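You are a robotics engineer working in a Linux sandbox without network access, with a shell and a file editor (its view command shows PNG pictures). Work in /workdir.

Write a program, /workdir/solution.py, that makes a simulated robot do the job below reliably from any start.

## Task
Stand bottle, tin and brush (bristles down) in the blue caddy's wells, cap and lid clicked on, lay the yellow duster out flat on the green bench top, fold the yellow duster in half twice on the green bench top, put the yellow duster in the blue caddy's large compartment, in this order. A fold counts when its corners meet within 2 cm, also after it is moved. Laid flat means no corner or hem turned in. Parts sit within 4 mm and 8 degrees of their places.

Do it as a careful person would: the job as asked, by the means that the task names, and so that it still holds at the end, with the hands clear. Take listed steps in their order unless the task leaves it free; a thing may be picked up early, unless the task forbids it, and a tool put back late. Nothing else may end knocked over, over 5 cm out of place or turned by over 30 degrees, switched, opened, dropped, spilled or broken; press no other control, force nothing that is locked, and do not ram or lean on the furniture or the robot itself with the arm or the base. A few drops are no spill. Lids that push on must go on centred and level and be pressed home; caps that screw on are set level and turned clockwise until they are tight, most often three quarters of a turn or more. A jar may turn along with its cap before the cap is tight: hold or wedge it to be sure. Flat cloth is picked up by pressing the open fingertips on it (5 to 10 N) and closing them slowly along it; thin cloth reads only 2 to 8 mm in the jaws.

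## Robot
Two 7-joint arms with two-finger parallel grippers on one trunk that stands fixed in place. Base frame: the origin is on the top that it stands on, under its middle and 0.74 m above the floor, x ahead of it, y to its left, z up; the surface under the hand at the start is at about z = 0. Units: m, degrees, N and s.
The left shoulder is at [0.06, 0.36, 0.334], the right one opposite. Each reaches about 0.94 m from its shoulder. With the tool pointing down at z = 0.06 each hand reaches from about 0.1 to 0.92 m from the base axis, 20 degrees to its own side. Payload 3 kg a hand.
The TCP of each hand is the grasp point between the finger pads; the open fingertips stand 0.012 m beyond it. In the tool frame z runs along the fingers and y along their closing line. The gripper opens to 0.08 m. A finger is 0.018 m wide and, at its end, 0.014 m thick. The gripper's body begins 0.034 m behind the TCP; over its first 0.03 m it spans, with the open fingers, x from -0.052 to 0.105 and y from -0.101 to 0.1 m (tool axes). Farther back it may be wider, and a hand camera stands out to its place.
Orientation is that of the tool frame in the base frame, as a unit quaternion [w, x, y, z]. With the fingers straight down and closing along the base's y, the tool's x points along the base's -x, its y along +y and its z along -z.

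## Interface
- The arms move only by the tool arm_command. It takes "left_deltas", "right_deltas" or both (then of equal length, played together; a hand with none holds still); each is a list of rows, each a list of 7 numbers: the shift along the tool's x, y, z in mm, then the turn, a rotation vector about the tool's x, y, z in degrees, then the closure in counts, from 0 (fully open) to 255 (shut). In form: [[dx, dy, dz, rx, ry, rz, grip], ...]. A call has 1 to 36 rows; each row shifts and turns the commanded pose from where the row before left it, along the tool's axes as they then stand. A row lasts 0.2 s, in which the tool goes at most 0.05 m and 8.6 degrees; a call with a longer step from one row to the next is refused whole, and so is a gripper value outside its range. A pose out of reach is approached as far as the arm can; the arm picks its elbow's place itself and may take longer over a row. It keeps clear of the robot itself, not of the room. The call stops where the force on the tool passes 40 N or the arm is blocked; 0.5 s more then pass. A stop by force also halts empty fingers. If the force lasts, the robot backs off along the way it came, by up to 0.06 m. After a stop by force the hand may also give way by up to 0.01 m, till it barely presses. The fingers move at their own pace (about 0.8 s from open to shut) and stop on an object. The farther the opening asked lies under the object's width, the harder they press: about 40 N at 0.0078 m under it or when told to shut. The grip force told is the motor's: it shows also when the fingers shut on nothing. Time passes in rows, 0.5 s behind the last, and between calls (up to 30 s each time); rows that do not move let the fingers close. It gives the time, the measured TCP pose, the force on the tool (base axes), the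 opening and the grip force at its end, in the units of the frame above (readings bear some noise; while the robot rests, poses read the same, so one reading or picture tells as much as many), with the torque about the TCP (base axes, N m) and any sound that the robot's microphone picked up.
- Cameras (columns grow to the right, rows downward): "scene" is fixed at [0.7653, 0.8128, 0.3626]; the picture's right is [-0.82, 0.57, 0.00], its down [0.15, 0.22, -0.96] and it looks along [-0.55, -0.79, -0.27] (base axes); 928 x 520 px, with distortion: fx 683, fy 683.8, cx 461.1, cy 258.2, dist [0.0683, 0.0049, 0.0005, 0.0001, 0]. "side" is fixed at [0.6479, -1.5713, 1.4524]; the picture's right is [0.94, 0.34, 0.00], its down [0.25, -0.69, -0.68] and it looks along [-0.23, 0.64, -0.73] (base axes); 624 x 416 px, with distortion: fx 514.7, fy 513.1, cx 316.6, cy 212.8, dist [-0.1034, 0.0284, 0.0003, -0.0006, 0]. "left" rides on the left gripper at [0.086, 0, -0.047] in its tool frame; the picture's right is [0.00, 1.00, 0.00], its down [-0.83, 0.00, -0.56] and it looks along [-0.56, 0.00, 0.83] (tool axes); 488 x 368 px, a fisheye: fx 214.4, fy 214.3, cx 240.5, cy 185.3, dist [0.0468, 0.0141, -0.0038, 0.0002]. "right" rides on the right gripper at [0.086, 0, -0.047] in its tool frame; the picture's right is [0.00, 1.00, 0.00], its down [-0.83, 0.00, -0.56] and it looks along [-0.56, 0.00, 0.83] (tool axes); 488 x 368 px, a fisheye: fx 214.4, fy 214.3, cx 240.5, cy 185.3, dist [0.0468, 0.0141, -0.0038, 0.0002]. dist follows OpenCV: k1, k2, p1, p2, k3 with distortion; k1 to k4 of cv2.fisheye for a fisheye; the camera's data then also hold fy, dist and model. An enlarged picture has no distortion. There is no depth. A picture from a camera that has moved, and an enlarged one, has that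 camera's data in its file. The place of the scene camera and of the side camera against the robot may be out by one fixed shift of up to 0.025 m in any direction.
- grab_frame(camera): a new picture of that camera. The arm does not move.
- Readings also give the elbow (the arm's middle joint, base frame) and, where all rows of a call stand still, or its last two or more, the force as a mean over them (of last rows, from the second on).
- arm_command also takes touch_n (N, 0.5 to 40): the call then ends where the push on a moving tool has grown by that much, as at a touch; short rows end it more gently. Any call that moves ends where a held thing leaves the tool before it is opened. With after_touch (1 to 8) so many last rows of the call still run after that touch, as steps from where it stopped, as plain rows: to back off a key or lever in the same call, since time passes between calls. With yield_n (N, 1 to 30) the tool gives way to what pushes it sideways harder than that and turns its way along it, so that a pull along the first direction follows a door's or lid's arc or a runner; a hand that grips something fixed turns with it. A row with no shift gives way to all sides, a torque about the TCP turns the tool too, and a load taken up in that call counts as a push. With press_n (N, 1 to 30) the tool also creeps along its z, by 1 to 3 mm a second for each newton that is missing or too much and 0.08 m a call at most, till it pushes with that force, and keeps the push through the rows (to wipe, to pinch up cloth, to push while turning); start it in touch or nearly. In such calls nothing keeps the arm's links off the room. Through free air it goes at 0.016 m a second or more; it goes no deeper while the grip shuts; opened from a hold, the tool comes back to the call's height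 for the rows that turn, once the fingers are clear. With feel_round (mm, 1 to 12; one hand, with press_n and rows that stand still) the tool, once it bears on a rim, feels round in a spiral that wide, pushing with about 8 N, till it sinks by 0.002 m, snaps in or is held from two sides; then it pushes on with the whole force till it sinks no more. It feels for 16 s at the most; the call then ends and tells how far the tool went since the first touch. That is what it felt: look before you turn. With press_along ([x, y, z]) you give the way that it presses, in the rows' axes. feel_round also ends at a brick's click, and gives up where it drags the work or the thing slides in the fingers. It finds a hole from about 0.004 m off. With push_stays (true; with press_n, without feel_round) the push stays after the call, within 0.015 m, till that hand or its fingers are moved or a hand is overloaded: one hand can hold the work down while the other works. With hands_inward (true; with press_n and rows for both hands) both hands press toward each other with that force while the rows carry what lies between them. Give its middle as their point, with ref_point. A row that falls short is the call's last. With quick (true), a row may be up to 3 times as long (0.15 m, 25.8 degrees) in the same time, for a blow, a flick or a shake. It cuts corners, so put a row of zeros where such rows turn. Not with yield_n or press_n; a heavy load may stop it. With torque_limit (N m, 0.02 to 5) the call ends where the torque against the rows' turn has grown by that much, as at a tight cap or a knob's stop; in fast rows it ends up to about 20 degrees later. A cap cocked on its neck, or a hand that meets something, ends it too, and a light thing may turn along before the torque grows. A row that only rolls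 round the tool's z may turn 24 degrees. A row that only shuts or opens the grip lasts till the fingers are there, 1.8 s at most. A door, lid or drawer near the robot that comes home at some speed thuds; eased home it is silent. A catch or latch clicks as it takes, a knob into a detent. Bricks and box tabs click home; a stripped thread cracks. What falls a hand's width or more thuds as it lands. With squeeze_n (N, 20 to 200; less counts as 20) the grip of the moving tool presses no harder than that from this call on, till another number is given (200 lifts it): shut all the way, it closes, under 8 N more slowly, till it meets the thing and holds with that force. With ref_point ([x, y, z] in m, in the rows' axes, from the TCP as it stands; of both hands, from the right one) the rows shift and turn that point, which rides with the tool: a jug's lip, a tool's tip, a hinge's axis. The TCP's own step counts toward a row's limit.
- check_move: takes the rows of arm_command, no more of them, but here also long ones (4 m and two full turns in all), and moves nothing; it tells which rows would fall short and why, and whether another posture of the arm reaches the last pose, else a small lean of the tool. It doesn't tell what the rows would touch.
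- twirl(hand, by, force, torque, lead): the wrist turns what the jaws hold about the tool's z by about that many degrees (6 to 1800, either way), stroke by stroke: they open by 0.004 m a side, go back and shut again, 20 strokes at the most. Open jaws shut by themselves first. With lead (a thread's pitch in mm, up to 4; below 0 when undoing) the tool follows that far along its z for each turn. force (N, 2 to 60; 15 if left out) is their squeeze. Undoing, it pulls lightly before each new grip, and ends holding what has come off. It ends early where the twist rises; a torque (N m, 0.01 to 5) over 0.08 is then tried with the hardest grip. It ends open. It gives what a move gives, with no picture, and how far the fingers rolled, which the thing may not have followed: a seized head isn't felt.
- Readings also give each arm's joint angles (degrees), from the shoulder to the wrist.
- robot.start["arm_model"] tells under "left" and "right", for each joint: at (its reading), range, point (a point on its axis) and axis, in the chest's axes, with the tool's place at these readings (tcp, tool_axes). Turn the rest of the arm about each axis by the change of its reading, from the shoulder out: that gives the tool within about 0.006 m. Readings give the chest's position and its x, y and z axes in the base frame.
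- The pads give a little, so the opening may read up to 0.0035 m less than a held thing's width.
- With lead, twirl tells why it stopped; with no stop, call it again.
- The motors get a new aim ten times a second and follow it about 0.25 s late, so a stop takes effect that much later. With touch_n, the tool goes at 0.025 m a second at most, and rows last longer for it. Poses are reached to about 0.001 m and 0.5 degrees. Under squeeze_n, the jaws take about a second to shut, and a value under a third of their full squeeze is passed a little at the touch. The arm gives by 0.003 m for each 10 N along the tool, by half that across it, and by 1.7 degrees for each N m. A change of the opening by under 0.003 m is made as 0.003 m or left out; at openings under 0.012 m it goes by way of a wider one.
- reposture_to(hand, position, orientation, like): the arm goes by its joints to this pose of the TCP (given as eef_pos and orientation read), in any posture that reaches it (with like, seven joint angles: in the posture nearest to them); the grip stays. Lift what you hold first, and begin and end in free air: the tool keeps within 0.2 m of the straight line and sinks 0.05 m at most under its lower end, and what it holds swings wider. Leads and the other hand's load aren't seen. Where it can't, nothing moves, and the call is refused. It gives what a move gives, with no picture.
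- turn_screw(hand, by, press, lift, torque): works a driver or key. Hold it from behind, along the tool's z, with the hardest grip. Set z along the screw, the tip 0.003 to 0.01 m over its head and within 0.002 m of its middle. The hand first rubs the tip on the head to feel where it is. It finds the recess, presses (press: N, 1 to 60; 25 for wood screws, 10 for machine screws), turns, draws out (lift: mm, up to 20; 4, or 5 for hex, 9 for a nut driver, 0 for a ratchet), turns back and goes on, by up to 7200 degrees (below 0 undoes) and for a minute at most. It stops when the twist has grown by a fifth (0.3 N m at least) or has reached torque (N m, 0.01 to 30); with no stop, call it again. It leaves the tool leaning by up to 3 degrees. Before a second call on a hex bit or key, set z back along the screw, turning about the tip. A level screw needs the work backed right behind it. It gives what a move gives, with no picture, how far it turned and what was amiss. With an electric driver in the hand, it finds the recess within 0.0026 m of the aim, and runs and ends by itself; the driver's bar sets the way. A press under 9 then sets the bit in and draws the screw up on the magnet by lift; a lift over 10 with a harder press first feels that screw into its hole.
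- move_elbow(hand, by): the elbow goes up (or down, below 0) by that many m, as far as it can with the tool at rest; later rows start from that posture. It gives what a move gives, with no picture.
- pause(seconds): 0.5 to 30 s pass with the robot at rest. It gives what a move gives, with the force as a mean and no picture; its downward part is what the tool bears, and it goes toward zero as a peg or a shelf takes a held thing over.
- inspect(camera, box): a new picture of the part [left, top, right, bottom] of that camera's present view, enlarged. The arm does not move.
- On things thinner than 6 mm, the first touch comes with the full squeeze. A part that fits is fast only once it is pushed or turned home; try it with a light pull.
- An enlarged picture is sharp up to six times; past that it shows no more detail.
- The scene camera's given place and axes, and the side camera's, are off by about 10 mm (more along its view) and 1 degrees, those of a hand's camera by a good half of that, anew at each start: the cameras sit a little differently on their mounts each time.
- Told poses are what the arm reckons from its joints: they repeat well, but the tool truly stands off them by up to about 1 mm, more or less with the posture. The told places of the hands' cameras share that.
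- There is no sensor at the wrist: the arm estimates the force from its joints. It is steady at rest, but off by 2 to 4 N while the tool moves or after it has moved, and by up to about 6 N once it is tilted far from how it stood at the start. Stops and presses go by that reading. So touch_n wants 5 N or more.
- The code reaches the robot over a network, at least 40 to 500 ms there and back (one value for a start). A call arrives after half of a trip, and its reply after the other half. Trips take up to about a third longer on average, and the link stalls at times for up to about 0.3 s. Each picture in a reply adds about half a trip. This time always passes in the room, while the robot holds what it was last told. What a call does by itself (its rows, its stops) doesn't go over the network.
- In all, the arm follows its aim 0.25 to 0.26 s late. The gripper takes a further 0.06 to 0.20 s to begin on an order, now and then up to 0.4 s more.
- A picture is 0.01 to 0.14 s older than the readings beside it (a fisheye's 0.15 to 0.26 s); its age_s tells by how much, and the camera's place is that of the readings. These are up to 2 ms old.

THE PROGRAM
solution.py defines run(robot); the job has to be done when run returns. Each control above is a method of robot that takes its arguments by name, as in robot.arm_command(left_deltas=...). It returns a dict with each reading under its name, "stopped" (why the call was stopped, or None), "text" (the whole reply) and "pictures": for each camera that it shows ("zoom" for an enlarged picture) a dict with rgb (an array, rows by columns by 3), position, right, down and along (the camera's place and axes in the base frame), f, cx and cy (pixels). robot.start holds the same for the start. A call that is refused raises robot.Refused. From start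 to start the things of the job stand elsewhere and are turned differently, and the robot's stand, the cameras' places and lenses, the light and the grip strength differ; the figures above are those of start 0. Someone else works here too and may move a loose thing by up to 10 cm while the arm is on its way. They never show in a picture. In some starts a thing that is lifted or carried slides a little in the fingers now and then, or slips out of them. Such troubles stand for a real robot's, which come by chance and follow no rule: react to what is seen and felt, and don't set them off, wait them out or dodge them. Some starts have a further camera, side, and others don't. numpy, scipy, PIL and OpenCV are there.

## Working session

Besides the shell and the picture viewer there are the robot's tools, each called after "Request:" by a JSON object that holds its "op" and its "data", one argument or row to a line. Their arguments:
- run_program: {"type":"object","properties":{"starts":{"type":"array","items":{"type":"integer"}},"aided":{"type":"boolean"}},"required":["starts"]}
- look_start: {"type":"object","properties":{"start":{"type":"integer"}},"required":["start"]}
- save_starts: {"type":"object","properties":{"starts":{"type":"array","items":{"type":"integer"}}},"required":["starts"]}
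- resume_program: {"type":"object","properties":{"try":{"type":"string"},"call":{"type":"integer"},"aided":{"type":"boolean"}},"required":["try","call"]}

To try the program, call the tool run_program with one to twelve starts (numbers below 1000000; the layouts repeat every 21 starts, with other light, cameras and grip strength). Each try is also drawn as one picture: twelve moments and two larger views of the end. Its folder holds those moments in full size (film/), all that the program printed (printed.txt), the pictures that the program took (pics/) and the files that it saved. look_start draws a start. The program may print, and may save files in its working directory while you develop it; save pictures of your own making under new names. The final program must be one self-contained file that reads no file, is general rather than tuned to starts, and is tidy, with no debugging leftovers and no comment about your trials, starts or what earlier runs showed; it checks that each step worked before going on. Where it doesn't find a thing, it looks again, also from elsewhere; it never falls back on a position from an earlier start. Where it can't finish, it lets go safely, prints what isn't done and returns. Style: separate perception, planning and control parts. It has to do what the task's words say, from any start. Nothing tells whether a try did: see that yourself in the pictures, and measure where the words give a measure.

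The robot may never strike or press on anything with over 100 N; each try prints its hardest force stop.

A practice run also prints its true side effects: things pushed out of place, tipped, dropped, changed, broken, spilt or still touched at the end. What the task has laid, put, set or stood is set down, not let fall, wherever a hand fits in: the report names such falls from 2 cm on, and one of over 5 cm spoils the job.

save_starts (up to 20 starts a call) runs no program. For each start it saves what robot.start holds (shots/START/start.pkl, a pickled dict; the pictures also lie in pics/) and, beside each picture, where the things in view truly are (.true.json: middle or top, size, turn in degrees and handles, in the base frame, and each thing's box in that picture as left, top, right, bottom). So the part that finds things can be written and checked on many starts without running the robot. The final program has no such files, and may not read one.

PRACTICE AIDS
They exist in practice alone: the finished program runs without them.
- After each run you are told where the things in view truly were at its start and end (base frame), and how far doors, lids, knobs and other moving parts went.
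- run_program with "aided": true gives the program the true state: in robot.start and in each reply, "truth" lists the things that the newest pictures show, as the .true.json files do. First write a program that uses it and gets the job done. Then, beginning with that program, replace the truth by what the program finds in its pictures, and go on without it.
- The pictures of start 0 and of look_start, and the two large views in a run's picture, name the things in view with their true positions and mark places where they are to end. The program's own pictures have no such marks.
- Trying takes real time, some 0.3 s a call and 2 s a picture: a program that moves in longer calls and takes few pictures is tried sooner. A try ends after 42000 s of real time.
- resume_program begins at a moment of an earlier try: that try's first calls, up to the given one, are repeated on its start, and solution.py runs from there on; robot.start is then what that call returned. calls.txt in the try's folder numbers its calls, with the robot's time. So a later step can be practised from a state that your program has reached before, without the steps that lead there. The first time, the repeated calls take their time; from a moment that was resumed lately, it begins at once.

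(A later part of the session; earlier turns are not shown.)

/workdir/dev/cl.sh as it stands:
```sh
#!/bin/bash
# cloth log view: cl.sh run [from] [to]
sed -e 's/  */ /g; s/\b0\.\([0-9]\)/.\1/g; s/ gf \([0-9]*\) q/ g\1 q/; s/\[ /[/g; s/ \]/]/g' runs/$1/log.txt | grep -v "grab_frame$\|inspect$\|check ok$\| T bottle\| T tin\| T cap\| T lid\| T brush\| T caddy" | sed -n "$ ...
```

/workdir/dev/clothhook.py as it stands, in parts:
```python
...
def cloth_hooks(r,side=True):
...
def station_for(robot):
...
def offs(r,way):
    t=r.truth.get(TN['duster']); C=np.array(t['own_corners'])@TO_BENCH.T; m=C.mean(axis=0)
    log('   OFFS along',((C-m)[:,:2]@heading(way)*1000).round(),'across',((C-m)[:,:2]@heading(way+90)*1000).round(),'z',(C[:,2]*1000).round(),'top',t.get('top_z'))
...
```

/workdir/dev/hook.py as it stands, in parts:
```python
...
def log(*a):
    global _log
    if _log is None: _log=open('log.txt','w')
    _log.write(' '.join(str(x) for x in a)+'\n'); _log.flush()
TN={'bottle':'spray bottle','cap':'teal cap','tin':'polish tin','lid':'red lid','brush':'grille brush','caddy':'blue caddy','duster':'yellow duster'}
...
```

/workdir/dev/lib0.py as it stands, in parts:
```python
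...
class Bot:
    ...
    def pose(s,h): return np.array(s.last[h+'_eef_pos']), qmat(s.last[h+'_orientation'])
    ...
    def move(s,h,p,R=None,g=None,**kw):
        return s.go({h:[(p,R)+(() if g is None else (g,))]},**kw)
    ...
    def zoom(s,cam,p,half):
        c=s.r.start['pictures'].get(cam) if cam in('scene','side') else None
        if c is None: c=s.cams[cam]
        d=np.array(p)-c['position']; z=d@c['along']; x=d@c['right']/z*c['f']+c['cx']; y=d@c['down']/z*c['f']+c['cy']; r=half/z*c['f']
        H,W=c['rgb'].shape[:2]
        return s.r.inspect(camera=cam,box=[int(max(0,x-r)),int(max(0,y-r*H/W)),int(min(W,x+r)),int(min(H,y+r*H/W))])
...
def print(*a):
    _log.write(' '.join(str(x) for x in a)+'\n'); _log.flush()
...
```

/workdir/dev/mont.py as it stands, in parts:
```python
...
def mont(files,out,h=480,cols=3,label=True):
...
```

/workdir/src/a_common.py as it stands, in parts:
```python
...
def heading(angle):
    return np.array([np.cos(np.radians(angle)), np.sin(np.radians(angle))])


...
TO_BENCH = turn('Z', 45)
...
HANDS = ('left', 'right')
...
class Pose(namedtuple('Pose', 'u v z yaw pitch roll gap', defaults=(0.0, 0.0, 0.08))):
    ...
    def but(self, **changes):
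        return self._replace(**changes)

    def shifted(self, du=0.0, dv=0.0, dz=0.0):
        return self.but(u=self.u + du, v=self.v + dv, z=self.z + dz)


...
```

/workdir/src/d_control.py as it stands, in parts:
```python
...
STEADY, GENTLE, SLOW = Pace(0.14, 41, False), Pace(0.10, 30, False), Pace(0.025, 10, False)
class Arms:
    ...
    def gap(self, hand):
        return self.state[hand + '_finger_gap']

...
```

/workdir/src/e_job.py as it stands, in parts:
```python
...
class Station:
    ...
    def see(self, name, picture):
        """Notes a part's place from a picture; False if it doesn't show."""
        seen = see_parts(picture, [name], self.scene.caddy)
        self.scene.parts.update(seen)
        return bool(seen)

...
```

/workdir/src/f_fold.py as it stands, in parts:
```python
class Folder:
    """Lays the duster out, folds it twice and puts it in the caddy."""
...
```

```bash
cd /workdir && cat dev/hook.py dev/clothhook.py dev/x35.py dev/x37.py dev/x38.py dev/x39.py dev/see.sh dev/build.sh dev/x30.py
```

```text
# ---- development hook
import os, time, pickle, builtins, traceback
np.set_printoptions(precision=4,suppress=True,linewidth=220)
_log=None; _t0=time.time()
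def log(*a):
    global _log
    if _log is None: _log=open('log.txt','w')
    _log.write(' '.join(str(x) for x in a)+'\n'); _log.flush()
TN={'bottle':'spray bottle','cap':'teal cap','tin':'polish tin','lid':'red lid','brush':'grille brush','caddy':'blue caddy','duster':'yellow duster'}
class Spy:
    def __init__(s,r):
        s.r=r; s.Refused=r.Refused; s.start=r.start; s.n=0; s.truth={}; s.told={}; s.k=int(os.getcwd().split('start')[-1]); s.keep(r.start)
    def keep(s,o):
        for t in o.get('truth',[]): s.truth[t['name']]=t
        for n,tn in TN.items():
            t=s.truth.get(tn)
            if not t: continue
            if n=='duster': d='%s open %s %s'%(np.round(np.array(t['own_corners'])@TO_BENCH.T,3).tolist(),t.get('lies_open'),t.get('top_z'))
            else: d='%s yaw %s tilt %s'%(np.round(TO_BENCH@t['centre'],4),t['yaw'],t['tilt'])
            if s.told.get(n)!=d: log('      T',n,d); s.told[n]=d
    def at(s,n): return TO_BENCH@s.truth[TN[n]]['centre']
    def __getattr__(s,name):
        f=getattr(s.r,name)
        def call(**kw):
            try: o=f(**kw)
            except s.Refused as e: log('  REFUSED',name,str(e)[:200]); raise
            s.n+=1
            if name in('grab_frame','inspect'): log('  #%d %s'%(s.n,name))
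            elif name=='check_move': log('  #%d check'%s.n,o['text'][:130].replace('\n',' ') if 'fall short' in o['text'] else 'ok')
            else:
                for h in('left','right'):
                    if h+'_deltas' in kw or kw.get('hand')==h:
                        w,x,y,z=o[h+'_orientation']; e=Rotation.from_matrix(TO_BENCH@Rotation.from_quat([x,y,z,w]).as_matrix()@FINGERS_DOWN).as_euler('ZXY',degrees=True)[[0,2,1]]*[1,1,-1]
                        log('  #%d t%.1f w%d %s%s'%(s.n,o['t'],time.time()-_t0,'swing ' if 'hand' in kw else '',h[0]),np.round(TO_BENCH@o[h+'_eef_pos'],4),np.round(e,1),'F',np.round(TO_BENCH@o[h+'_contact_force'],0),'gap',o[h+'_finger_gap'],'gf',round(o[h+'_grasp_force']),'q',np.round(o[h+'_joint angles']).astype(int))
                if o.get('stopped'): log('     STOP',o['stopped'][:100])
                for k in o:
                    if not k.startswith(('left_','right_','chest')) and k not in('t','text','stopped','truth','pictures') and 'allow a turn' not in k and 'stop' not in k: log('     *',k[:50],':',str(o[k])[:110])
            s.keep(o)
            return o
        return call
def fmt(x):
    if isinstance(x,(float,np.floating)): return '%.4f'%x
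    if isinstance(x,np.ndarray): return str(np.round(x,4)).replace('\n','') if x.size<=16 else '<%s>'%(x.shape,)
    if isinstance(x,(tuple,list)): return '('+', '.join(fmt(y) for y in x[:9])+')'
    if isinstance(x,dict): return '{'+', '.join('%s:%s'%(k,fmt(v)) for k,v in x.items())+'}'
    if isinstance(x,(str,int,bool,np.bool_)) or x is None: return str(x)
    return '.'
def trace(owner,*names,enter=False):
    for n in names:
        f=owner[n] if isinstance(owner,dict) else getattr(owner,n)
        def g(*a,_f=f,_n=n,**k):
            if enter: log('>>',_n,fmt(a)[:200])
            r=_f(*a,**k); log('<<' if enter else '   =',_n,'' if enter else [x for x in a if isinstance(x,str)],fmt(r)[:420]); return r
        if isinstance(owner,dict): owner[n]=g
        else: setattr(owner,n,g)
def scene_zoom(r,p,half):
    c=r.start['pictures']['scene']; d=np.array(p)@TO_BENCH-c['position']; x=c['cx']+c['f']*(d@c['right'])/(d@c['along']); y=c['cy']+c['f']*(d@c['down'])/(d@c['along'])
    k=half/length(d)*c['f']; H,W=c['rgb'].shape[:2]
    try: r.inspect(camera='scene',box=[int(max(0,x-k)),int(max(0,y-k*.7)),int(min(W,x+k)),int(min(H,y+k*.7))])
    except r.Refused: pass
def pairs(r):
    t=r.truth.get(TN['duster'])
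    if not t: return
    C=np.array(t['own_corners'])@TO_BENCH.T; d=lambda i,j,n:round(1000*length((C[i]-C[j])[:n]))
    log('   PAIRS',' '.join('%d%d:%d/%d'%(i,j,d(i,j,2),d(i,j,3)) for i in range(4) for j in range(i+1,4)),'open',t.get('lies_open'))
def cloth_hooks(r,side=True):
    G=globals(); look=Folder.look
    def look2(s,*a,**k):
        q=look(s,*a,**k)
        if side: scene_zoom(r,[*middle_of(s.outline),.01],length(s.outline-middle_of(s.outline)).max()*1.1)
        pairs(r)
        if q: log('   QUAD',q.corners.round(3).tolist(),'sides',(1000*q.sides).round(),'dent',round(1000*q.dent),'skew',round(1000*skew(q)))
        return q
    Folder.look=look2
    lp=G['laying_paths']; mv=Arms.move; ups=[]; downs=[]
    def lp2(*a):
        o=lp(*a); ups.append(o[0]); downs.append(o[1]); return o
    G['laying_paths']=lp2
    def mv2(s,paths,*a,**k):
        o=mv(s,paths,*a,**k)
        if side and ups and paths is ups[-1]:
            p=np.mean([x[-1].point for x in paths.values()],axis=0); scene_zoom(r,p*[1,1,.55],p[2]*.9+.03)
        if side and ups and paths is downs[-1]:
            p=np.mean([x[-1].point for x in paths.values()],axis=0); scene_zoom(r,(p+np.mean([x[0].point for x in paths.values()],axis=0))*[.5,.5,0]+[0,0,.02],.16)
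        return o
    Arms.move=mv2
    trace(Folder,'spread','slide','fold_once','fold_again','shift_bundle',enter=True); trace(Folder,'take','reach')
def station_for(robot):
    "a station for a fresh or a resumed run"
    r=Spy(robot); f='/workdir/my/station%d.pkl'%r.k
    if 'arm_model' in robot.start and robot.start['t']<0.01:
        st=Station(r); st.get_ready(); pickle.dump((st.eye.mount,st.eye.cast,tuple(st.scene.caddy),{k:v for k,v in robot.start.items() if k!='truth'}),open(f,'wb'))
    else:
        mount,cast,caddy,r.start=pickle.load(open(f,'rb')); st=Station(r); st.eye.mount,st.eye.cast,st.scene.caddy=mount,cast,Place(*caddy)
        st.arms.state=robot.start if 'left_eef_pos' in robot.start else r.pause(seconds=.5)
        for h,y in(('left',-45),('right',135)): st.arms.aim[h]=Pose(0,0,0,y,gap=0 if st.arms.state[h+'_grasp_force']>5 else st.arms.gap(h))
    return r,st
def close_to(A,gaps,force,lead=0):
    "gaps: {hand:[...]} equal length"
    P={h:A.pose(h) for h in gaps}
    return A.move({h:[P[h]]*lead+[P[h].but(gap=g).shifted(0.0003*(i%2)) for i,g in enumerate(gs)] for h,gs in gaps.items()},press_n=force)
def hang(f,r,z=.17):
    A=f.arms; A.move({h:A.pose(h).but(z=z) for h in HANDS},STEADY,rest=2); f.eye.zoom(A.pose('right').point-[0,0,.04],.1)
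def sweep_pinch(A,hands,inward,force,step=.007):
    "close with the inner finger staying put"
    P={h:A.pose(h) for h in hands}; g0=max(p.gap for p in P.values()); gs=np.linspace(g0,.014,int((g0-.014)/step)+2)[1:]
    ok=A.move({h:[p]*3+[p.shifted(*(g0-g)/2*inward).but(gap=g) for g in gs] for h,p in P.items()},press_n=force)
    return ok and A.move({h:A.pose(h).but(gap=0.0).shifted(*.004*inward,0.0005) for h in hands})
def offs(r,way):
    t=r.truth.get(TN['duster']); C=np.array(t['own_corners'])@TO_BENCH.T; m=C.mean(axis=0)
    log('   OFFS along',((C-m)[:,:2]@heading(way)*1000).round(),'across',((C-m)[:,:2]@heading(way+90)*1000).round(),'z',(C[:,2]*1000).round(),'top',t.get('top_z'))
def staged(A,force,delays,step=.0035,inward=None):
    P={h:A.pose(h) for h in delays}; g0=max(p.gap for p in P.values()); gs=list(np.linspace(g0,.015,int(round((g0-.015)/step))+1)); n=max(delays.values())
    G={h:[g0]*(2+d)+gs+[gs[-1]]*(n-d)+[0,0,0] for h,d in delays.items()}
    sh=lambda g: np.zeros(2) if inward is None else (g0-max(g,.006))/2*inward
    return A.move({h:[P[h].but(gap=g).shifted(*sh(g)).shifted(0.0003*(i%2)) for i,g in enumerate(G[h])] for h in P},press_n=force)
def run(robot):
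    try:
        r,st=station_for(robot); cloth_hooks(r,False); f=Folder(st); A=f.arms
        q=f.look(.004,f.lays.spot+(0,.05)); C=q.corners
        along=unit(C[1]-C[0]+C[2]-C[3]); ac=left_of(along)
        a,b=C[0]+.032*ac,C[3]-.012*ac; ta,tb=C[1]+.032*ac,C[2]-.012*ac
        g=share_out(f.scene,pinch_at(a+.0125*along,ac,.055,.005),pinch_at(b+.0125*along,-ac,.055,.005)); log(fmt(g))
        A.move(f.approach(g),FAST,rest=1); A.move(g,GENTLE)
        sweep_pinch(A,HANDS,along,10); f.eye.zoom(A.pose('right').point,.05)
        P={h:A.pose(h) for h in HANDS}; T={'right':ta-.035*along,'left':tb-.035*along}
        arc=[(.02,.03),(.11,.06),(.29,.095),(.5,.112),(.72,.095),(.9,.055),(1,.023)]
        path={h:[p.shifted(*s*(T[h]-p.point[:2])).but(z=z+p.z-.015) for s,z in arc] for h,p in P.items()}
        A.move({h:p[:4] for h,p in path.items()},GENTLE); scene_zoom(r,[.34,.32,.05],.17)
        A.move({h:p[4:6] for h,p in path.items()},GENTLE); f.eye.look()
        A.move({h:p[6:] for h,p in path.items()},GENTLE); scene_zoom(r,[.39,.32,.02],.13); f.eye.zoom(A.pose('right').point,.08)
        P={h:A.pose(h) for h in HANDS}
        A.move({h:[p.shifted(*g/2*along).but(gap=g) for g in (.015,.03,.045,.06)] for h,p in P.items()},GENTLE); f.eye.zoom(A.pose('right').point,.08)
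        A.move({h:A.pose(h).but(z=.07) for h in HANDS},GENTLE); f.eye.zoom(A.pose('right').point-[0,0,.05],.08)
        q=f.look(.009); scene_zoom(r,[.39,.32,.01],.13)
    except Exception: log(traceback.format_exc()); print('crash')
def run(robot):
    try:
        r,st=station_for(robot); cloth_hooks(r,False); f=Folder(st); A=f.arms
        q=f.look(); f.fold_once(q)
        q=f.look(.004,f.lays.spot+(0,.05))
        g=strip_grips(f.scene,f.outline,side_toward(q,-90),0.007); log(fmt(g))
        A.move(f.approach(g),FAST,rest=1); A.move(g,GENTLE)
        staged(A,12,{'left':0,'right':4}); r.pause(seconds=1.0); f.eye.zoom(A.pose('right').point,.03)
        ok=[]
        for way,end in ((0,(.40,.27)),(15,(.40,.25)),(30,(.37,.22))):
            lay=Lay(np.array(end),way,QUARTERED,35)
            up,down=laying_paths(f.scene,{h:A.pose(h) for h in HANDS},None,lay)
            if A.can_move({h:up[h]+down[h] for h in HANDS}): ok.append((lay,up,down))
        lay,up,down=ok[0]; way=lay.way; mid=lay.end-.06*heading(way)
        A.move(up,STEADY,rest=2); f.eye.zoom(A.pose('right').point-[0,0,.05],.06); offs(r,way)
        A.move(down,GENTLE); f.eye.zoom(A.pose('right').point-[.03,0,.02],.08); offs(r,way)
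        f.let_go(HANDS); f.eye.zoom(np.append(mid,.01),.1); offs(r,way)
        q=f.look(.006,mid); offs(r,way); scene_zoom(r,[*mid,.01],.13)
        c=side_toward(q,way); g=bundle_grip(f.scene,f.outline,c); log(fmt(g))
        A.move(f.approach(g),FAST,rest=1); A.move(g,GENTLE)
        staged(A,8,{'right':0},.005,left_of(unit(c[1]-c[0]))); r.pause(seconds=1.0); f.eye.zoom(A.pose('right').point,.09); offs(r,way)
        p=A.pose('right'); e=f.scene.caddy.carry([.066,.035,0]); y=90+f.scene.caddy.yaw
        path=[p.shifted(*.02*heading(way)).but(z=.03,roll=-15),p.shifted(*.04*heading(way)).but(z=.062,roll=-35,yaw=(p.yaw+y)/2),Pose(e[0]-.15,e[1],.062,y,8,-35,0)]
        A.move({'right':path},GENTLE); scene_zoom(r,A.pose('right').point-[.04,0,.03],.13); offs(r,0)
        A.move({'right':[Pose(e[0]-.04,e[1],.055,y,8,-35,0),Pose(e[0],e[1],.042,y,8,-35,0)]},GENTLE); f.eye.zoom(A.pose('right').point-[.05,0,.02],.1); offs(r,0)
        f.let_go(['right']); q=f.look(.01,e[:2]-(.06,0)); offs(r,0); scene_zoom(r,[.62,.28,.01],.15)
    except Exception: log(traceback.format_exc()); print('crash')
def topple(A,hands,way,push=.035):
    P={h:A.pose(h) for h in hands}; w=heading(way)
    return A.move({h:[p.shifted(*g/2*w).but(gap=g) for g in (.02,.04,.06,.08)]+[p.shifted(*(.04+push)*w).but(gap=.08),p.shifted(*(.04+push)*w,.06).but(gap=.08)] for h,p in P.items()},GENTLE)
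def drag_in(f,r,q,way):
        A=f.arms
        c=side_toward(q,way); g=bundle_grip(f.scene,f.outline,c); log(fmt(g))
        A.move(f.approach(g),FAST,rest=1); A.move(g,GENTLE)
        staged(A,8,{'right':0},.005,left_of(unit(c[1]-c[0]))); A.move({'right':A.pose('right').but(gap=0.0)},rest=2); f.eye.zoom(A.pose('right').point,.09); offs(r,way)
        p=A.pose('right'); e=f.scene.caddy.carry([.066,.035,0]); y=90+f.scene.caddy.yaw
        path=[p.shifted(*.02*heading(way)).but(z=.03,roll=-15),p.shifted(*.04*heading(way)).but(z=.062,roll=-35,yaw=(p.yaw+y)/2),Pose(e[0]-.10,e[1],.062,y,8,-35,0)]
        A.move({'right':path},GENTLE); scene_zoom(r,A.pose('right').point-[.04,0,.03],.13); offs(r,0)
        A.move({'right':[Pose(e[0]-.04,e[1],.055,y,8,-35,0),Pose(e[0],e[1],.042,y,8,-35,0)]},GENTLE); f.eye.zoom(A.pose('right').point-[.05,0,.02],.1); offs(r,0)
        f.let_go(['right']); q=f.look(.01,e[:2]-(.06,0)); offs(r,0); scene_zoom(r,[.62,.28,.01],.15)
def run(robot):
    try:
        r,st=station_for(robot); cloth_hooks(r,False); f=Folder(st); A=f.arms
        for h in HANDS: A.aim[h]=A.aim[h].but(gap=0.0)
        lay=Lay(np.array([.36,.32]),0,((.17,.175),(.16,.15),(.11,.115),(.065,.112),(0,.03)),0); way=0; mid=lay.end-(.04,0)
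        up,down=laying_paths(f.scene,{h:A.pose(h) for h in HANDS},None,lay)
        A.move(up,STEADY,rest=2); f.eye.zoom(A.pose('right').point-[0,0,.05],.06); offs(r,way)
        A.move({h:p[:3] for h,p in down.items()},GENTLE); f.eye.zoom(A.pose('right').point-[.02,0,.06],.08); offs(r,way)
        A.move({h:p[3:] for h,p in down.items()},GENTLE); f.eye.zoom(A.pose('right').point-[.03,0,.02],.08); offs(r,way)
        topple(A,HANDS,way); f.eye.zoom(np.append(mid,.01),.1); offs(r,way)
        q=f.look(.006,mid); offs(r,way); scene_zoom(r,[*mid,.01],.13)
        drag_in(f,r,q,way)
    except Exception: log(traceback.format_exc()); print('crash')
def topple(A,hands,way,push=.035):
    P={h:A.pose(h) for h in hands}; w=heading(way)
    return A.move({h:[p.shifted(*g/2*w).but(gap=g) for g in (.02,.04,.06,.08)]+[p.shifted(*(.04+push)*w).but(gap=.08),p.shifted(*(.04+push)*w,.06).but(gap=.08)] for h,p in P.items()},GENTLE)
def rehang(f,r,q,end,prof):
        A=f.arms; i=np.argmax(q.corners@heading(45)); tip=q.corners[i]; inw=unit(middle_of(f.outline)-tip)
        g=share_out(f.scene,pinch_at(tip+.015*inw,left_of(inw),.05,.012)); log(fmt(g))
        A.move(f.approach(g),FAST,rest=1); A.move(g,GENTLE); f.eye.zoom(A.pose('right').point,.06)
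        staged(A,8,{'right':0},.007,inw); A.move({'right':A.pose('right').but(gap=0.0)},rest=2); f.eye.zoom(A.pose('right').point,.06); offs(r,45)
        lay=Lay(np.array(end),45,prof,0)
        up,down=laying_paths(f.scene,{'right':A.pose('right')},0.0,lay)
        A.move(up,STEADY,rest=3); scene_zoom(r,A.pose('right').point-[0,0,.10],.17); f.eye.zoom(A.pose('right').point-[0,0,.1],.11); offs(r,45)
        A.move(down,GENTLE); offs(r,45)
        topple(A,['right'],45,.02); mid=lay.end-.06
        q=f.look(.006,mid); offs(r,45); scene_zoom(r,[*mid,.01],.14); return q
def run(robot):
    try:
        r,st=station_for(robot); cloth_hooks(r,False); f=Folder(st); A=f.arms
        q=f.look(.008,np.array([.33,.32]))
        q=rehang(f,r,q,(.38,.33),((.22,.24),(.21,.2),(.16,.165),(.115,.16),(0,.03)))
        q=rehang(f,r,q,(.68,.34),((.19,.24),(.18,.2),(.14,.17),(.115,.165),(0,.04)))
    except Exception: log(traceback.format_exc()); print('crash')
#!/bin/bash
# see.sh RUN [h cols]: log + montage of zooms
cd /workdir; date; bash dev/cl.sh $1 | sed -e 's/ F \[[^]]*\]//; s/ w[0-9]* / /' | grep -v "^>>\|^<<\| = " | cut -c1-140; python3 dev/mont.py my/m1.png ${2:-400} ${3:-3} $(ls runs/$1/pics/*zoom.png)
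#!/bin/bash
# usage: build.sh [extra files]  -> solution.py
cd /workdir; cat src/*.py "$@" > solution.py; python3 -m py_compile solution.py && wc -l solution.py
def run(robot):
    try:
        r,st=station_for(robot); cloth_hooks(r)
        f=Folder(st); f.arms.swing_out('left',f.ASIDE,10); q=f.lay_out()
        if not f.fold_once(q): return
        q=f.look(.004,f.lays.spot+(0,.05))
        if not f.fold_again(q): return
        q=f.look(.009)
        if not f.shift_bundle(q,f.lays.tidying): return
        q=f.look(.009)
        if not f.shift_bundle(q,f.lays.stowing): return
        q=f.look(.012,st.scene.caddy.carry([*COMPARTMENT,0])[:2])
    except Exception: log(traceback.format_exc()); print('crash')
```

```bash
cd /workdir && ls runs | tail -12; sed -n 64,90p runs/036_start8/calls.txt | cut -c1-150; cat dev/x36.py | head -12; bash dev/cl.sh 036_start8 | head -40 | cut -c1-170
```

```text
029_start6
030_start8
030_start9
031_start8
032_start8
033_start8
034_start8
035_start8
036_start8
037_start8
038_start8
039_start8
64 134.1 s inspect
65 136.7 s arm_command
66 139.7 s arm_command
67 141.8 s arm_command
68 142.3 s grab_frame
69 143.3 s inspect
70 146.0 s arm_command
71 147.7 s arm_command
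72 162.5 s arm_command
73 163.2 s inspect
74 168.2 s arm_command
75 168.8 s inspect
76 173.7 s arm_command
77 174.3 s inspect
78 176.8 s arm_command
79 177.3 s inspect
80 180.1 s arm_command
81 184.7 s reposture_to
82 185.2 s grab_frame
83 186.0 s inspect
84 186.9 s inspect
85 189.7 s arm_command
86 191.3 s arm_command
87 191.8 s inspect
88 195.7 s arm_command
89 196.3 s inspect
90 200.8 s arm_command
def run(robot):
    try:
        r,st=station_for(robot); cloth_hooks(r,False); f=Folder(st); A=f.arms
        q=f.look(.004,f.lays.spot+(0,.05))
        g=strip_grips(f.scene,f.outline,side_toward(q,-90),0.0); log(fmt(g))
        A.move(f.approach(g),FAST,rest=1); A.move(g,GENTLE)
        staged(A,12,{'left':0,'right':4}); f.eye.zoom(A.pose('right').point,.05)
        lay=f.lays.second_fold
        up,down=laying_paths(f.scene,{h:A.pose(h) for h in HANDS},None,lay)
        A.move(up,STEADY,rest=2); f.eye.zoom(A.pose('right').point-[0,0,.07],.1); offs(r,45)
        A.move(down,GENTLE); f.eye.zoom(A.pose('right').point-[.04,.04,.02],.1); offs(r,45)
        f.let_go(HANDS); f.eye.zoom(np.append(lay.end-.05,.01),.1); offs(r,45)
 T duster [[.47, .254, .003], [.467, .247, .001], [.17, .248, .005], [.173, .252, .004]] open .5 .015
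 #1 t141.8 w8 l [.0997 .5395 .2201] [-34.9 -0. -.3] F [0. 0. -0.] gap .0798 g0 q [-20 -18 28 155 13 42 -82]
 #1 t141.8 w8 r [.2768 .3592 .3254] [132.6 20. -.1] F [1. -2. -1.] gap .0801 g0 q [49 14 2 99 -12 84 -33]
 PAIRS 01:7/8 02:300/300 03:297/297 12:296/296 13:293/294 23:5/5 open .5
 QUAD [[.17, .249], [.464, .25], [.473, .391], [.17, .394]] sides [294. 142. 303. 145.] dent 4 skew 6
{right:(.3189, .2655, .0170, 90.1015, 0, .0000, .0660), left:(.3187, .3802, .0170, -89.8985, 0, .0000, .0660)}
 #4 t146.0 w18 l [.3193 .3796 .0611] [-90.2 -.1 -.1] F [-1. -0. -1.] gap .0658 g0 q [3 31 30 128 -31 29 -78]
 #4 t146.0 w18 r [.3193 .264 .0601] [90. .1 -0.] F [-2. 1. -0.] gap .0661 g0 q [46 20 -4 141 4 19 -6]
 #5 t147.7 w25 l [.3183 .3799 .0163] [-89.8 -.2 -.2] F [0. 1. -0.] gap .0658 g0 q [7 37 25 125 -36 25 -74]
 #5 t147.7 w25 r [.3183 .2663 .0172] [90.2 .1 -0.] F [-1. 1. 0.] gap .0661 g0 q [46 27 -2 139 4 14 -6]
 T duster [[.47, .254, .003], [.466, .248, .001], [.17, .25, .007], [.173, .252, .006]] open .5 .015
 #6 t162.5 w133 l [.3205 .3806 .0144] [-89.4 0. -.3] F [-1. -0. 13.] gap .0056 g4 q [8 37 24 125 -36 25 -73]
 #6 t162.5 w133 r [.3181 .2681 .0149] [90.4 -.2 .2] F [-0. 3. 11.] gap .0067 g3 q [46 28 -2 138 4 14 -6]
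 T duster [[.443, .254, .003], [.437, .249, .001], [.2, .251, .007], [.203, .254, .005]] open .4 .031
 #8 t168.2 w188 l [.1869 .2501 .1662] [-45.3 0. 35.1] F [4. -2. 0.] gap .0036 g27 q [-39 36 80 138 -11 62 -35]
 #8 t168.2 w188 r [.2702 .1681 .1661] [134.7 -.4 -35.4] F [-5. 5. 1.] gap .0039 g28 q [39 4 0 141 24 66 -66]
 T duster [[.264, .162, .02], [.272, .153, .036], [.257, .132, .045], [.257, .141, .041]] open .1 .179
 T duster [[.264, .162, .02], [.272, .153, .036], [.257, .131, .045], [.255, .141, .041]] open .1 .179
 OFFS along [12. 11. -15. -9.] across [10. -2. -7. 1.] z [20. 36. 45. 41.] top .179
 #10 t173.7 w240 l [.309 .3712 .0393] [-45.3 0. 35.1] F [2. -0. -0.] gap .0036 g28 q [-29 84 73 102 -55 86 -25]
 #10 t173.7 w240 r [.3916 .2899 .039] [135.2 -.3 -34.8] F [-3. 3. 1.] gap .0039 g28 q [33 38 -4 109 21 66 -75]
 T duster [[.316, .214, .008], [.323, .203, .007], [.315, .19, .009], [.315, .195, .005]] open .24 .052
 T duster [[.316, .214, .008], [.322, .202, .007], [.315, .19, .009], [.315, .195, .005]] open .24 .052
 OFFS along [9. 5. -9. -5.] across [11. -2. -6. -2.] z [8. 7. 9. 5.] top .052
 #12 t176.8 w267 l [.327 .3895 .0761] [-45.3 0. 35.1] F [1. -0. -0.] gap .0336 g0 q [-28 84 77 97 -53 91 -26]
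 #12 t176.8 w267 r [.4099 .3075 .0767] [134.9 -.1 -34.8] F [-0. 2. -1.] gap .0339 g0 q [32 36 -5 104 19 72 -74]
 T duster [[.316, .214, .008], [.322, .202, .006], [.315, .189, .01], [.314, .194, .005]] open .26 .026
 OFFS along [10. 6. -9. -6.] across [11. -2. -6. -2.] z [8. 6. 10. 5.] top .026
 #14 t180.1 w275 l [.0996 .54 .2197] [-34.7 0. .2] F [-0. -0. -1.] gap .0801 g0 q [-92 75 104 148 -70 84 -23]
 #14 t180.1 w275 r [.2535 .3265 .3259] [134.7 20.2 .1] F [0. 0. -3.] gap .0795 g0 q [55 9 -1 106 -12 82 -33]
 #15 t184.7 w283 swing l [.0998 .54 .2205] [-35. -.2 -.1] F [0. 1. -0.] gap .0801 g0 q [2 -16 6 155 2 41 -75]
 PAIRS 01:14/14 02:25/26 03:21/21 12:16/16 13:12/12 23:5/7 open .26
 QUAD [[.211, .29], [.315, .189], [.423, .29], [.319, .397]] sides [145. 148. 148. 152.] dent 7 skew 3
 OFFS along [10. 6. -9. -6.] across [11. -2. -6. -2.] z [8. 6. 10. 5.] top .026
{right:(.3722, .3250, .0210, 134.1731, 0, .0000, .0500)}
 #19 t189.7 w296 r [.3716 .3253 .0597] [134. -.2 -0.] F [-0. -0. 2.] gap .0496 g0 q [43 27 -5 128 6 25 -56]
 #20 t191.3 w300 r [.3722 .3258 .0215] [134. -.2 -0.] F [-1. 1. -1.] gap .0496 g0 q [42 32 -4 126 6 21 -56]
 T duster [[.316, .214, .008], [.322, .202, .006], [.315, .189, .011], [.314, .194, .007]] open .26 .026
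 T duster [[.316, .214, .007], [.322, .202, .006], [.315, .189, .011], [.314, .194, .006]] open .26 .028
 #22 t195.7 w333 r [.358 .3118 .0156] [134. -0. .2] F [3. 4. 7.] gap .0053 g5 q [43 32 -4 129 6 19 -55]
```

```bash
cd /workdir && ls runs/035_start8/pics runs/036_start8/pics | head -60; bash dev/cl.sh 035_start8 | cut -c1-170 | head -50
```

```text
runs/035_start8/pics:
091_right.json
091_right.png
092_zoom.json
092_zoom.png
098_zoom.json
098_zoom.png
101_zoom.json
101_zoom.png
103_right.json
103_right.png
105_zoom.json
105_zoom.png
106_zoom.json
106_zoom.png
109_zoom.json
109_zoom.png
111_zoom.json
111_zoom.png
115_right.json
115_right.png
116_zoom.json
116_zoom.png
117_zoom.json
117_zoom.png

runs/036_start8/pics:
091_right.json
091_right.png
092_zoom.json
092_zoom.png
098_zoom.json
098_zoom.png
100_zoom.json
100_zoom.png
103_zoom.json
103_zoom.png
105_zoom.json
105_zoom.png
109_right.json
109_right.png
110_zoom.json
110_zoom.png
111_zoom.json
111_zoom.png
114_zoom.json
114_zoom.png
117_zoom.json
117_zoom.png
119_zoom.json
119_zoom.png
121_zoom.json
121_zoom.png
126_right.json
126_right.png
127_zoom.json
127_zoom.png
128_zoom.json
128_zoom.png
 T duster [[.47, .254, .003], [.467, .247, .001], [.17, .248, .005], [.173, .252, .004]] open .5 .015
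 #1 t141.8 w9 l [.0997 .5395 .2201] [-34.9 -0. -.3] F [0. 0. -0.] gap .0798 g0 q [-20 -18 28 155 13 42 -82]
 #1 t141.8 w9 r [.2768 .3592 .3254] [132.6 20. -.1] F [1. -2. -1.] gap .0801 g0 q [49 14 2 99 -12 84 -33]
 PAIRS 01:7/8 02:300/300 03:297/297 12:296/296 13:293/294 23:5/5 open .5
 QUAD [[.17, .25], [.464, .25], [.472, .391], [.17, .394]] sides [294. 142. 302. 145.] dent 4 skew 5
{right:(.1829, .2816, .0170, 89.7614, 0, .0000, .0550), left:(.1824, .3822, .0189, -90.2386, -15, .0000, .0550)}
 #4 t148.3 w25 l [.1823 .3811 .0597] [-90.4 -15.2 -.1] F [-1. 1. -0.] gap .0546 g0 q [129 -46 -115 147 -57 34 -72]
 #4 t148.3 w25 r [.1832 .2807 .0601] [89.6 .3 .1] F [-1. -1. -1.] gap .0549 g0 q [57 23 1 135 -1 22 14]
 #5 t150.0 w31 l [.1823 .3828 .0199] [-90.4 -15.2 -.2] F [-0. 0. -0.] gap .0546 g0 q [136 -49 -124 144 -64 31 -69]
 #5 t150.0 w31 r [.1826 .2823 .0173] [89.7 -.1 0.] F [-0. 0. 1.] gap .0549 g0 q [57 30 1 133 -2 17 15]
 T duster [[.47, .254, .003], [.466, .248, .001], [.17, .248, .005], [.173, .252, .004]] open .5 .015
 #6 t152.8 w55 l [.203 .3808 .0161] [-90. -14.9 -.2] F [-2. 1. 10.] gap .0129 g0 q [139 -51 -124 141 -63 32 -68]
 #6 t152.8 w55 r [.2007 .2838 .0146] [90. -.6 -.1] F [-4. -0. 13.] gap .0126 g0 q [54 30 1 134 -2 16 12]
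 T duster [[.466, .254, .003], [.461, .247, .001], [.186, .254, .016], [.179, .26, .009]] open .47 .018
 #7 t154.6 w67 l [.207 .3806 .0158] [-90. -14.8 -.1] F [-2. 1. 9.] gap .0064 g12 q [140 -51 -124 140 -63 32 -68]
 #7 t154.6 w67 r [.2053 .2834 .0144] [90.2 -.5 .1] F [-4. 1. 8.] gap .0062 g8 q [54 30 1 134 -2 16 12]
 T duster [[.466, .254, .003], [.461, .247, .001], [.201, .253, .016], [.181, .259, .009]] open .46 .02
 #9 t158.2 w99 l [.3219 .3796 .1095] [-90.2 -14.9 -.2] F [-1. 0. 0.] gap .0042 g28 q [145 -53 -112 124 -49 48 -72]
 #9 t158.2 w99 r [.3193 .2814 .1075] [90.2 -.3 -0.] F [-2. 3. -2.] gap .0059 g6 q [42 14 0 139 0 26 -2]
 T duster [[.467, .253, .003], [.461, .247, .001], [.313, .249, .105], [.277, .337, .015]] open .3 .113
 T duster [[.467, .253, .003], [.461, .247, .001], [.313, .249, .105], [.278, .336, .015]] open .3 .113
 #11 t161.4 w127 l [.4132 .3797 .0551] [-90. -15. 0.] F [1. 0. 0.] gap .0042 g28 q [163 -64 -121 102 -49 51 -75]
 #11 t161.4 w127 r [.4072 .282 .0541] [90.2 -.3 -0.] F [0. 2. 1.] gap .0059 g6 q [33 24 -1 135 1 21 -14]
 T duster [[.467, .253, .003], [.462, .248, .001], [.401, .25, .052], [.337, .332, .021]] open .25 .058
 T duster [[.467, .253, .003], [.462, .248, .001], [.4, .249, .052], [.337, .332, .021]] open .25 .059
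 #13 t163.8 w147 l [.4375 .3804 .025] [-90. -15. 0.] F [0. 1. 2.] gap .0045 g28 q [164 -75 -118 94 -59 57 -73]
 #13 t163.8 w147 r [.4294 .2824 .0226] [90.2 -.7 -.1] F [-2. 1. 0.] gap .0039 g0 q [31 29 0 133 2 17 -17]
 T duster [[.466, .251, .003], [.462, .244, .001], [.425, .25, .016], [.349, .335, .017]] open .26 .029
 T duster [[.467, .25, .002], [.464, .245, .001], [.424, .249, .017], [.349, .335, .017]] open .26 .029
 #16 t167.4 w177 l [.4668 .3804 .0243] [-90.2 -14.8 .4] F [-2. 3. 0.] gap .0599 g0 q [164 -91 -104 85 -76 71 -71]
 #16 t167.4 w177 r [.4595 .2816 .0226] [90. -.8 .1] F [-1. 1. -1.] gap .0599 g0 q [28 30 -1 132 2 18 -20]
 T duster [[.467, .25, .002], [.462, .245, .001], [.457, .25, .023], [.35, .336, .017]] open .26 .027
 #18 t169.9 w188 l [.4665 .3804 .0695] [-90.1 -14.5 .3] F [-0. 1. 0.] gap .0602 g0 q [163 -85 -103 87 -70 72 -70]
 #18 t169.9 w188 r [.4591 .2821 .07] [90. -.8 .2] F [1. 2. -3.] gap .0599 g0 q [28 23 -1 133 1 23 -19]
 #20 t173.5 w196 l [.0991 .5398 .2185] [-35.3 -.3 0.] F [-0. 1. 1.] gap .0801 g0 q [85 -66 -76 149 -66 77 -26]
 #20 t173.5 w196 r [.2776 .3089 .3264] [132.1 20. -.2] F [-1. -0. -2.] gap .0801 g0 q [41 6 11 110 -12 81 -32]
 #21 t177.1 w203 swing l [.1002 .5402 .2202] [-34.9 0. .2] F [-0. -1. -0.] gap .0801 g0 q [2 -16 5 154 2 42 -74]
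 PAIRS 01:7/7 02:9/23 03:145/145 12:7/23 13:145/146 23:138/138 open .26
 QUAD [[.32, .256], [.459, .246], [.472, .392], [.332, .401]] sides [140. 147. 141. 145.] dent 4 skew 4
```

```bash
cd /workdir && python3 dev/mont.py my/m1.png 400 3 runs/035_start8/pics/{098,105,106,109,111,116}_zoom.png; cat dev/mont.py; cat runs/035_start8/calls.txt | sed -n 66,80p; python3 - <<'E'
import json,glob
f=sorted(glob.glob('/workdir/shots/8/*.true.json')+glob.glob('/workdir/shots/8/pics/*.true.json')+glob.glob('/workdir/pics/*.true.json'))
print(f[:3])
for t in json.load(open(f[0])) if isinstance(json.load(open(f[0])),list) else json.load(open(f[0])).get('things',[]):
    if 'duster' in t['name']: print(t)
E
```

```text
import sys,cv2,numpy as np
def mont(files,out,h=480,cols=3,label=True):
    ims=[]
    for f in files:
        im=cv2.imread(f) if isinstance(f,str) else f
        im=cv2.resize(im,(int(im.shape[1]*h/im.shape[0]),h),interpolation=cv2.INTER_AREA if im.shape[0]>h else cv2.INTER_CUBIC)
        if label and isinstance(f,str): cv2.putText(im,f.split('/')[-1][:-4],(3,14),0,0.5,(0,0,255),1)
        ims.append(im)
    rows=[np.hstack(ims[i:i+cols]) for i in range(0,len(ims),cols)]
    W=max(r.shape[1] for r in rows)
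    cv2.imwrite(out,np.vstack([np.pad(r,((0,0),(0,W-r.shape[1]),(0,0))) for r in rows]))
if __name__=='__main__':
    mont(sys.argv[4:],sys.argv[1],int(sys.argv[2]),int(sys.argv[3]))
66 139.7 s arm_command
67 141.8 s arm_command
68 142.3 s grab_frame
69 143.3 s inspect
70 148.3 s arm_command
71 150.0 s arm_command
72 152.8 s arm_command
73 154.6 s arm_command
74 155.1 s inspect
75 158.2 s arm_command
76 158.9 s inspect
77 161.4 s arm_command
78 162.0 s grab_frame
79 163.8 s arm_command
80 164.3 s inspect
['/workdir/shots/8/pics/000_left.true.json', '/workdir/shots/8/pics/000_right.true.json', '/workdir/shots/8/pics/000_scene.true.json']
{'name': 'yellow duster', 'centre': [0.354, -0.015, 0.019], 'corners': [[0.46, -0.025, 0.001], [0.408, 0.069, 0.016], [0.282, 0.056, 0.015], [0.332, -0.123, 0.001]], 'top_z': 0.068, 'own_corners': [[0.332, -0.123, 0.001], [0.287, -0.022, 0.001], [0.302, -0.011, 0.013], [0.46, -0.025, 0.001]], 'lies_open': 0.25, 'box': [5, -55, 161, 112]}
```

View /workdir/my/m1.png

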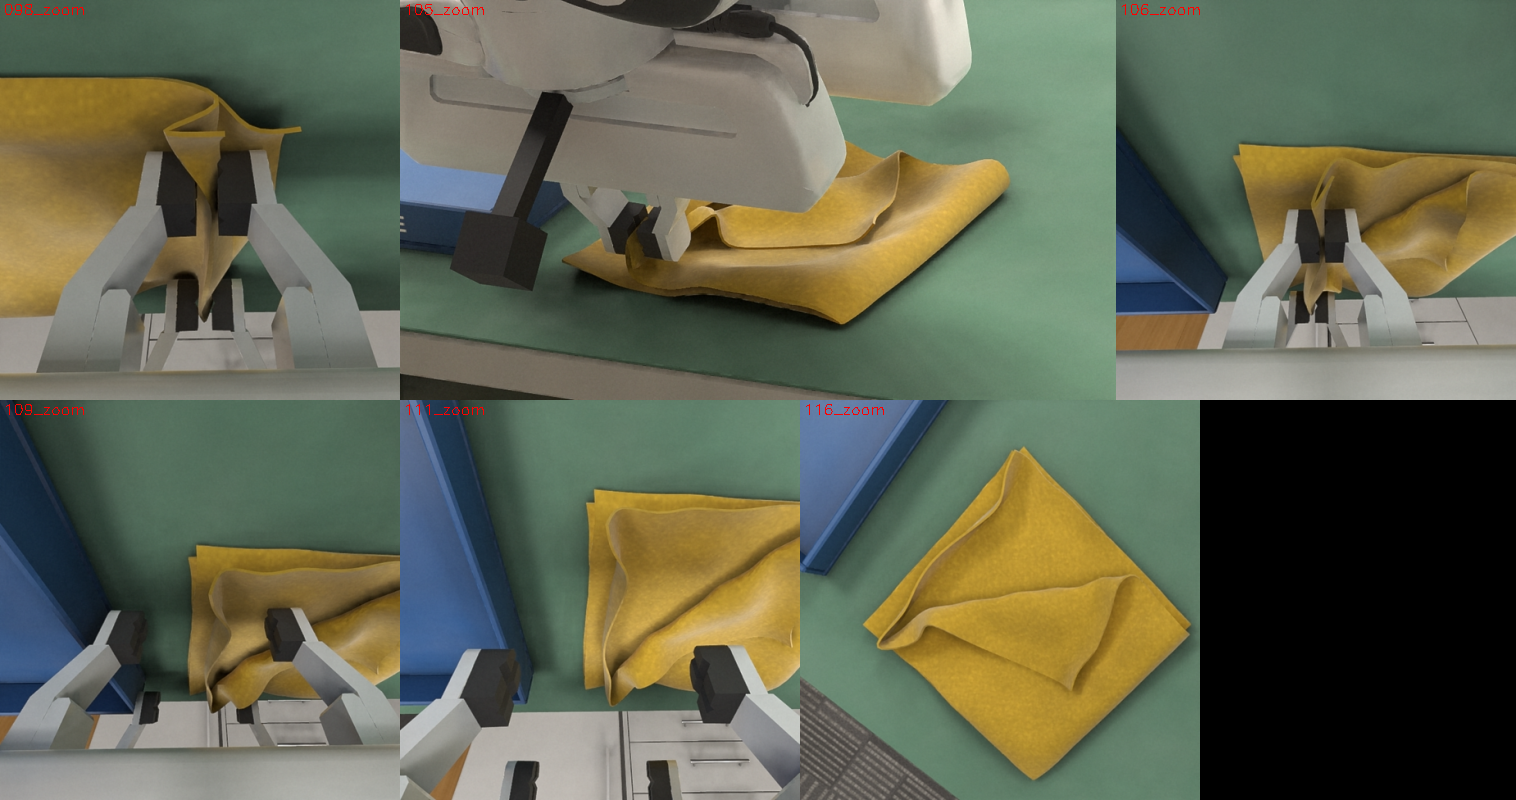

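```bash
cd /workdir
cat >> dev/clothhook.py <<'E'
def staged_to(A,force,delays,last,step=.0035):
    P={h:A.pose(h) for h in delays}; g0=max(A.gap(h) for h in P); gs=list(np.linspace(g0,last,int(round((g0-last)/step))+1)); n=max(delays.values())
    G={h:[g0]*(2+d)+gs+[gs[-1]]*(n-d+1) for h,d in delays.items()}
    return A.move({h:[P[h].but(gap=g).shifted(0.0003*(i%2)) for i,g in enumerate(G[h])] for h in P},press_n=force)
def topple(A,hands,way,push=.035):
    P={h:A.pose(h) for h in hands}; w=heading(way)
    return A.move({h:[p.shifted(*g/2*w).but(gap=g) for g in (.02,.04,.06,.08)]+[p.shifted(*(.04+push)*w).but(gap=.08),p.shifted(*(.04+push)*w,.06).but(gap=.08)] for h,p in P.items()},GENTLE)
def cs(r,tag=''):
    t=r.truth.get(TN['duster']); C=np.array(t['own_corners'])@TO_BENCH.T; log('   C',tag,(1000*C).round().astype(int).tolist(),'top',t.get('top_z'))
E
cat > dev/x40.py <<'E'
def run(robot):
    try:
        r,st=station_for(robot); cloth_hooks(r,False); f=Folder(st); A=f.arms
        A.aim['left']=A.pose('left').but(yaw=-90); A.aim['right']=A.pose('right').but(yaw=90)
        z=lambda: f.eye.zoom(A.pose('right').point-[0,.012,0],.035)
        staged_to(A,12,{'left':0,'right':4},.020,.0042); z(); cs(r,'pressed')
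        A.move({h:A.pose(h).shifted(dz=.0065) for h in HANDS},GENTLE,rest=1); z(); cs(r,'unloaded')
        A.move({h:[A.pose(h).but(gap=g).shifted(0.0003*(i%2)) for i,g in enumerate((.016,.013,0,0,0))] for h in HANDS},GENTLE,rest=2); z(); cs(r,'shut')
        A.move({h:A.pose(h).but(z=.175,gap=0.0) for h in HANDS},STEADY,rest=3); z(); cs(r,'hang'); offs(r,0)
    except Exception: log(traceback.format_exc()); print('crash')
E
cat > dev/see.sh <<'E'
#!/bin/bash
# see.sh RUN [h cols]: log + montage of zooms
cd /workdir; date; bash dev/cl.sh $1 | sed -e 's/ w[0-9]* / /' | grep -v "^>>\|^<<\| = \|T duster" | cut -c1-${W:-125}; python3 dev/mont.py my/m1.png ${2:-400} ${3:-3} $(ls runs/$1/pics/*zoom.png)
E
bash dev/build.sh dev/hook.py dev/clothhook.py dev/x40.py
```

```text
1515 solution.py
```

Request:
{"op": "resume_program", "data": {
  "try": "036_start8",
  "call": 71,
  "aided": true
}}

```text
start 8: the program ran to its end; ended at 171 s after 8 calls; force stops 0; side effects: care cloth is still touched; picture: runs/040_start8/film.png
truly, at the start (base frame, m): spray bottle middle [0.05, 0.149, 0.051], turned 134.0 degrees; polish tin middle [0.136, 0.182, 0.025], turned 134.0 degrees; grille brush middle [0.241, 0.283, 0.025], turned 134.0 degrees; teal cap middle [0.106, 0.105, 0.02], turned 134.0 degrees; red lid middle [0.194, 0.238, 0.014], turned 134.0 degrees; yellow duster middle [0.354, -0.015, 0.019], its own corners [[0.332, -0.123, 0.001], [0.287, -0.022, 0.001], [0.302, -0.011, 0.013], [0.46, -0.025, 0.001]], 25% lying open; green bench top top [0.247, -0.177, 0.0], turned 135.0 degrees; blue caddy's large compartment top [0.636, -0.24, 0.004], turned 135.0 degrees; blue caddy middle [0.608, -0.269, 0.013], turned 135.0 degrees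; care kit board middle [0.157, 0.203, 0.004], turned 134.0 degrees; side rail middle [0.476, -0.167, -0.172], turned -45.0 degrees
truly, at the end (base frame, m): spray bottle middle [0.05, 0.149, 0.051], turned 134.0 degrees; polish tin middle [0.136, 0.182, 0.025], turned 134.0 degrees; grille brush middle [0.241, 0.283, 0.025], turned 134.0 degrees; teal cap middle [0.106, 0.105, 0.02], turned 134.0 degrees; red lid middle [0.194, 0.238, 0.014], turned 134.0 degrees; yellow duster middle [0.452, 0.002, 0.111], its own corners [[0.424, -0.051, 0.027], [0.414, -0.058, 0.044], [0.391, -0.039, 0.043], [0.4, -0.037, 0.042]], 7% lying open; green bench top top [0.247, -0.177, 0.0], turned 135.0 degrees; blue caddy's large compartment top [0.636, -0.24, 0.004], turned 135.0 degrees; blue caddy middle [0.608, -0.269, 0.013], turned 135.0 degrees; end block middle [0.292, -0.026, -0.177], turned 135.0 degrees; side rail middle [0.476, -0.167, -0.172], turned -45.0 degrees; care kit board middle [0.157, 0.203, 0.004], turned 134.0 degrees; end block middle [0.237, 0.029, -0.177], turned 135.0 degrees; panel kit board middle [0.405, -0.238, -0.186], turned 135.0 degrees; thumb nut middle [0.211, 0.098, -0.179], turned 135.0 degrees
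```

```bash
cd /workdir && bash dev/see.sh 040_start8 380 4
```

```text
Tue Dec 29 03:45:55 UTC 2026
 #1 t155.7 l [.32 .3807 .0142] [-89.6 .1 -.3] F [-1. 1. 13.] gap .0193 g1 q [8 37 24 125 -36 25 -73]
 #1 t155.7 r [.3186 .268 .0151] [90.2 -.2 .2] F [-0. 2. 10.] gap .0193 g1 q [46 28 -2 138 4 14 -6]
 C pressed [[448, 253, 2], [443, 249, 1], [194, 252, 5], [196, 254, 4]] top .029
 #3 t157.9 l [.3181 .3802 .0147] [-89.6 .2 -.2] F [1. 1. 0.] gap .0188 g0 q [8 37 24 125 -36 25 -73]
 #3 t157.9 r [.3185 .2664 .0157] [90.2 .1 .2] F [-1. 3. -0.] gap .019 g0 q [46 28 -3 139 4 14 -6]
 C unloaded [[448, 254, 3], [443, 249, 1], [194, 249, 5], [197, 252, 4]] top .03
 #5 t166.4 l [.3181 .3799 .0152] [-89.6 .1 -.2] F [1. 0. 0.] gap .0048 g7 q [8 37 24 125 -36 25 -73]
 #5 t166.4 r [.3184 .2666 .0161] [90.2 -0. .3] F [-1. 3. -1.] gap .0048 g4 q [46 28 -3 139 4 14 -6]
 C shut [[445, 259, 3], [438, 252, 1], [198, 247, 4], [201, 250, 3]] top .033
 #7 t170.1 l [.3192 .3797 .1743] [-89.6 .2 -.2] F [0. 1. -0.] gap .0048 g7 q [-11 17 47 129 -19 41 -85]
 #7 t170.1 r [.3188 .2662 .1746] [90.2 .1 .2] F [0. 2. -3.] gap .0048 g5 q [47 3 -4 141 0 36 -3]
 C hang [[336, 264, 27], [334, 252, 44], [304, 249, 43], [309, 257, 42]] top .19
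 OFFS along [15. 13. -17. -12.] across [8. -4. -6. 1.] z [27. 44. 43. 42.] top .19
```

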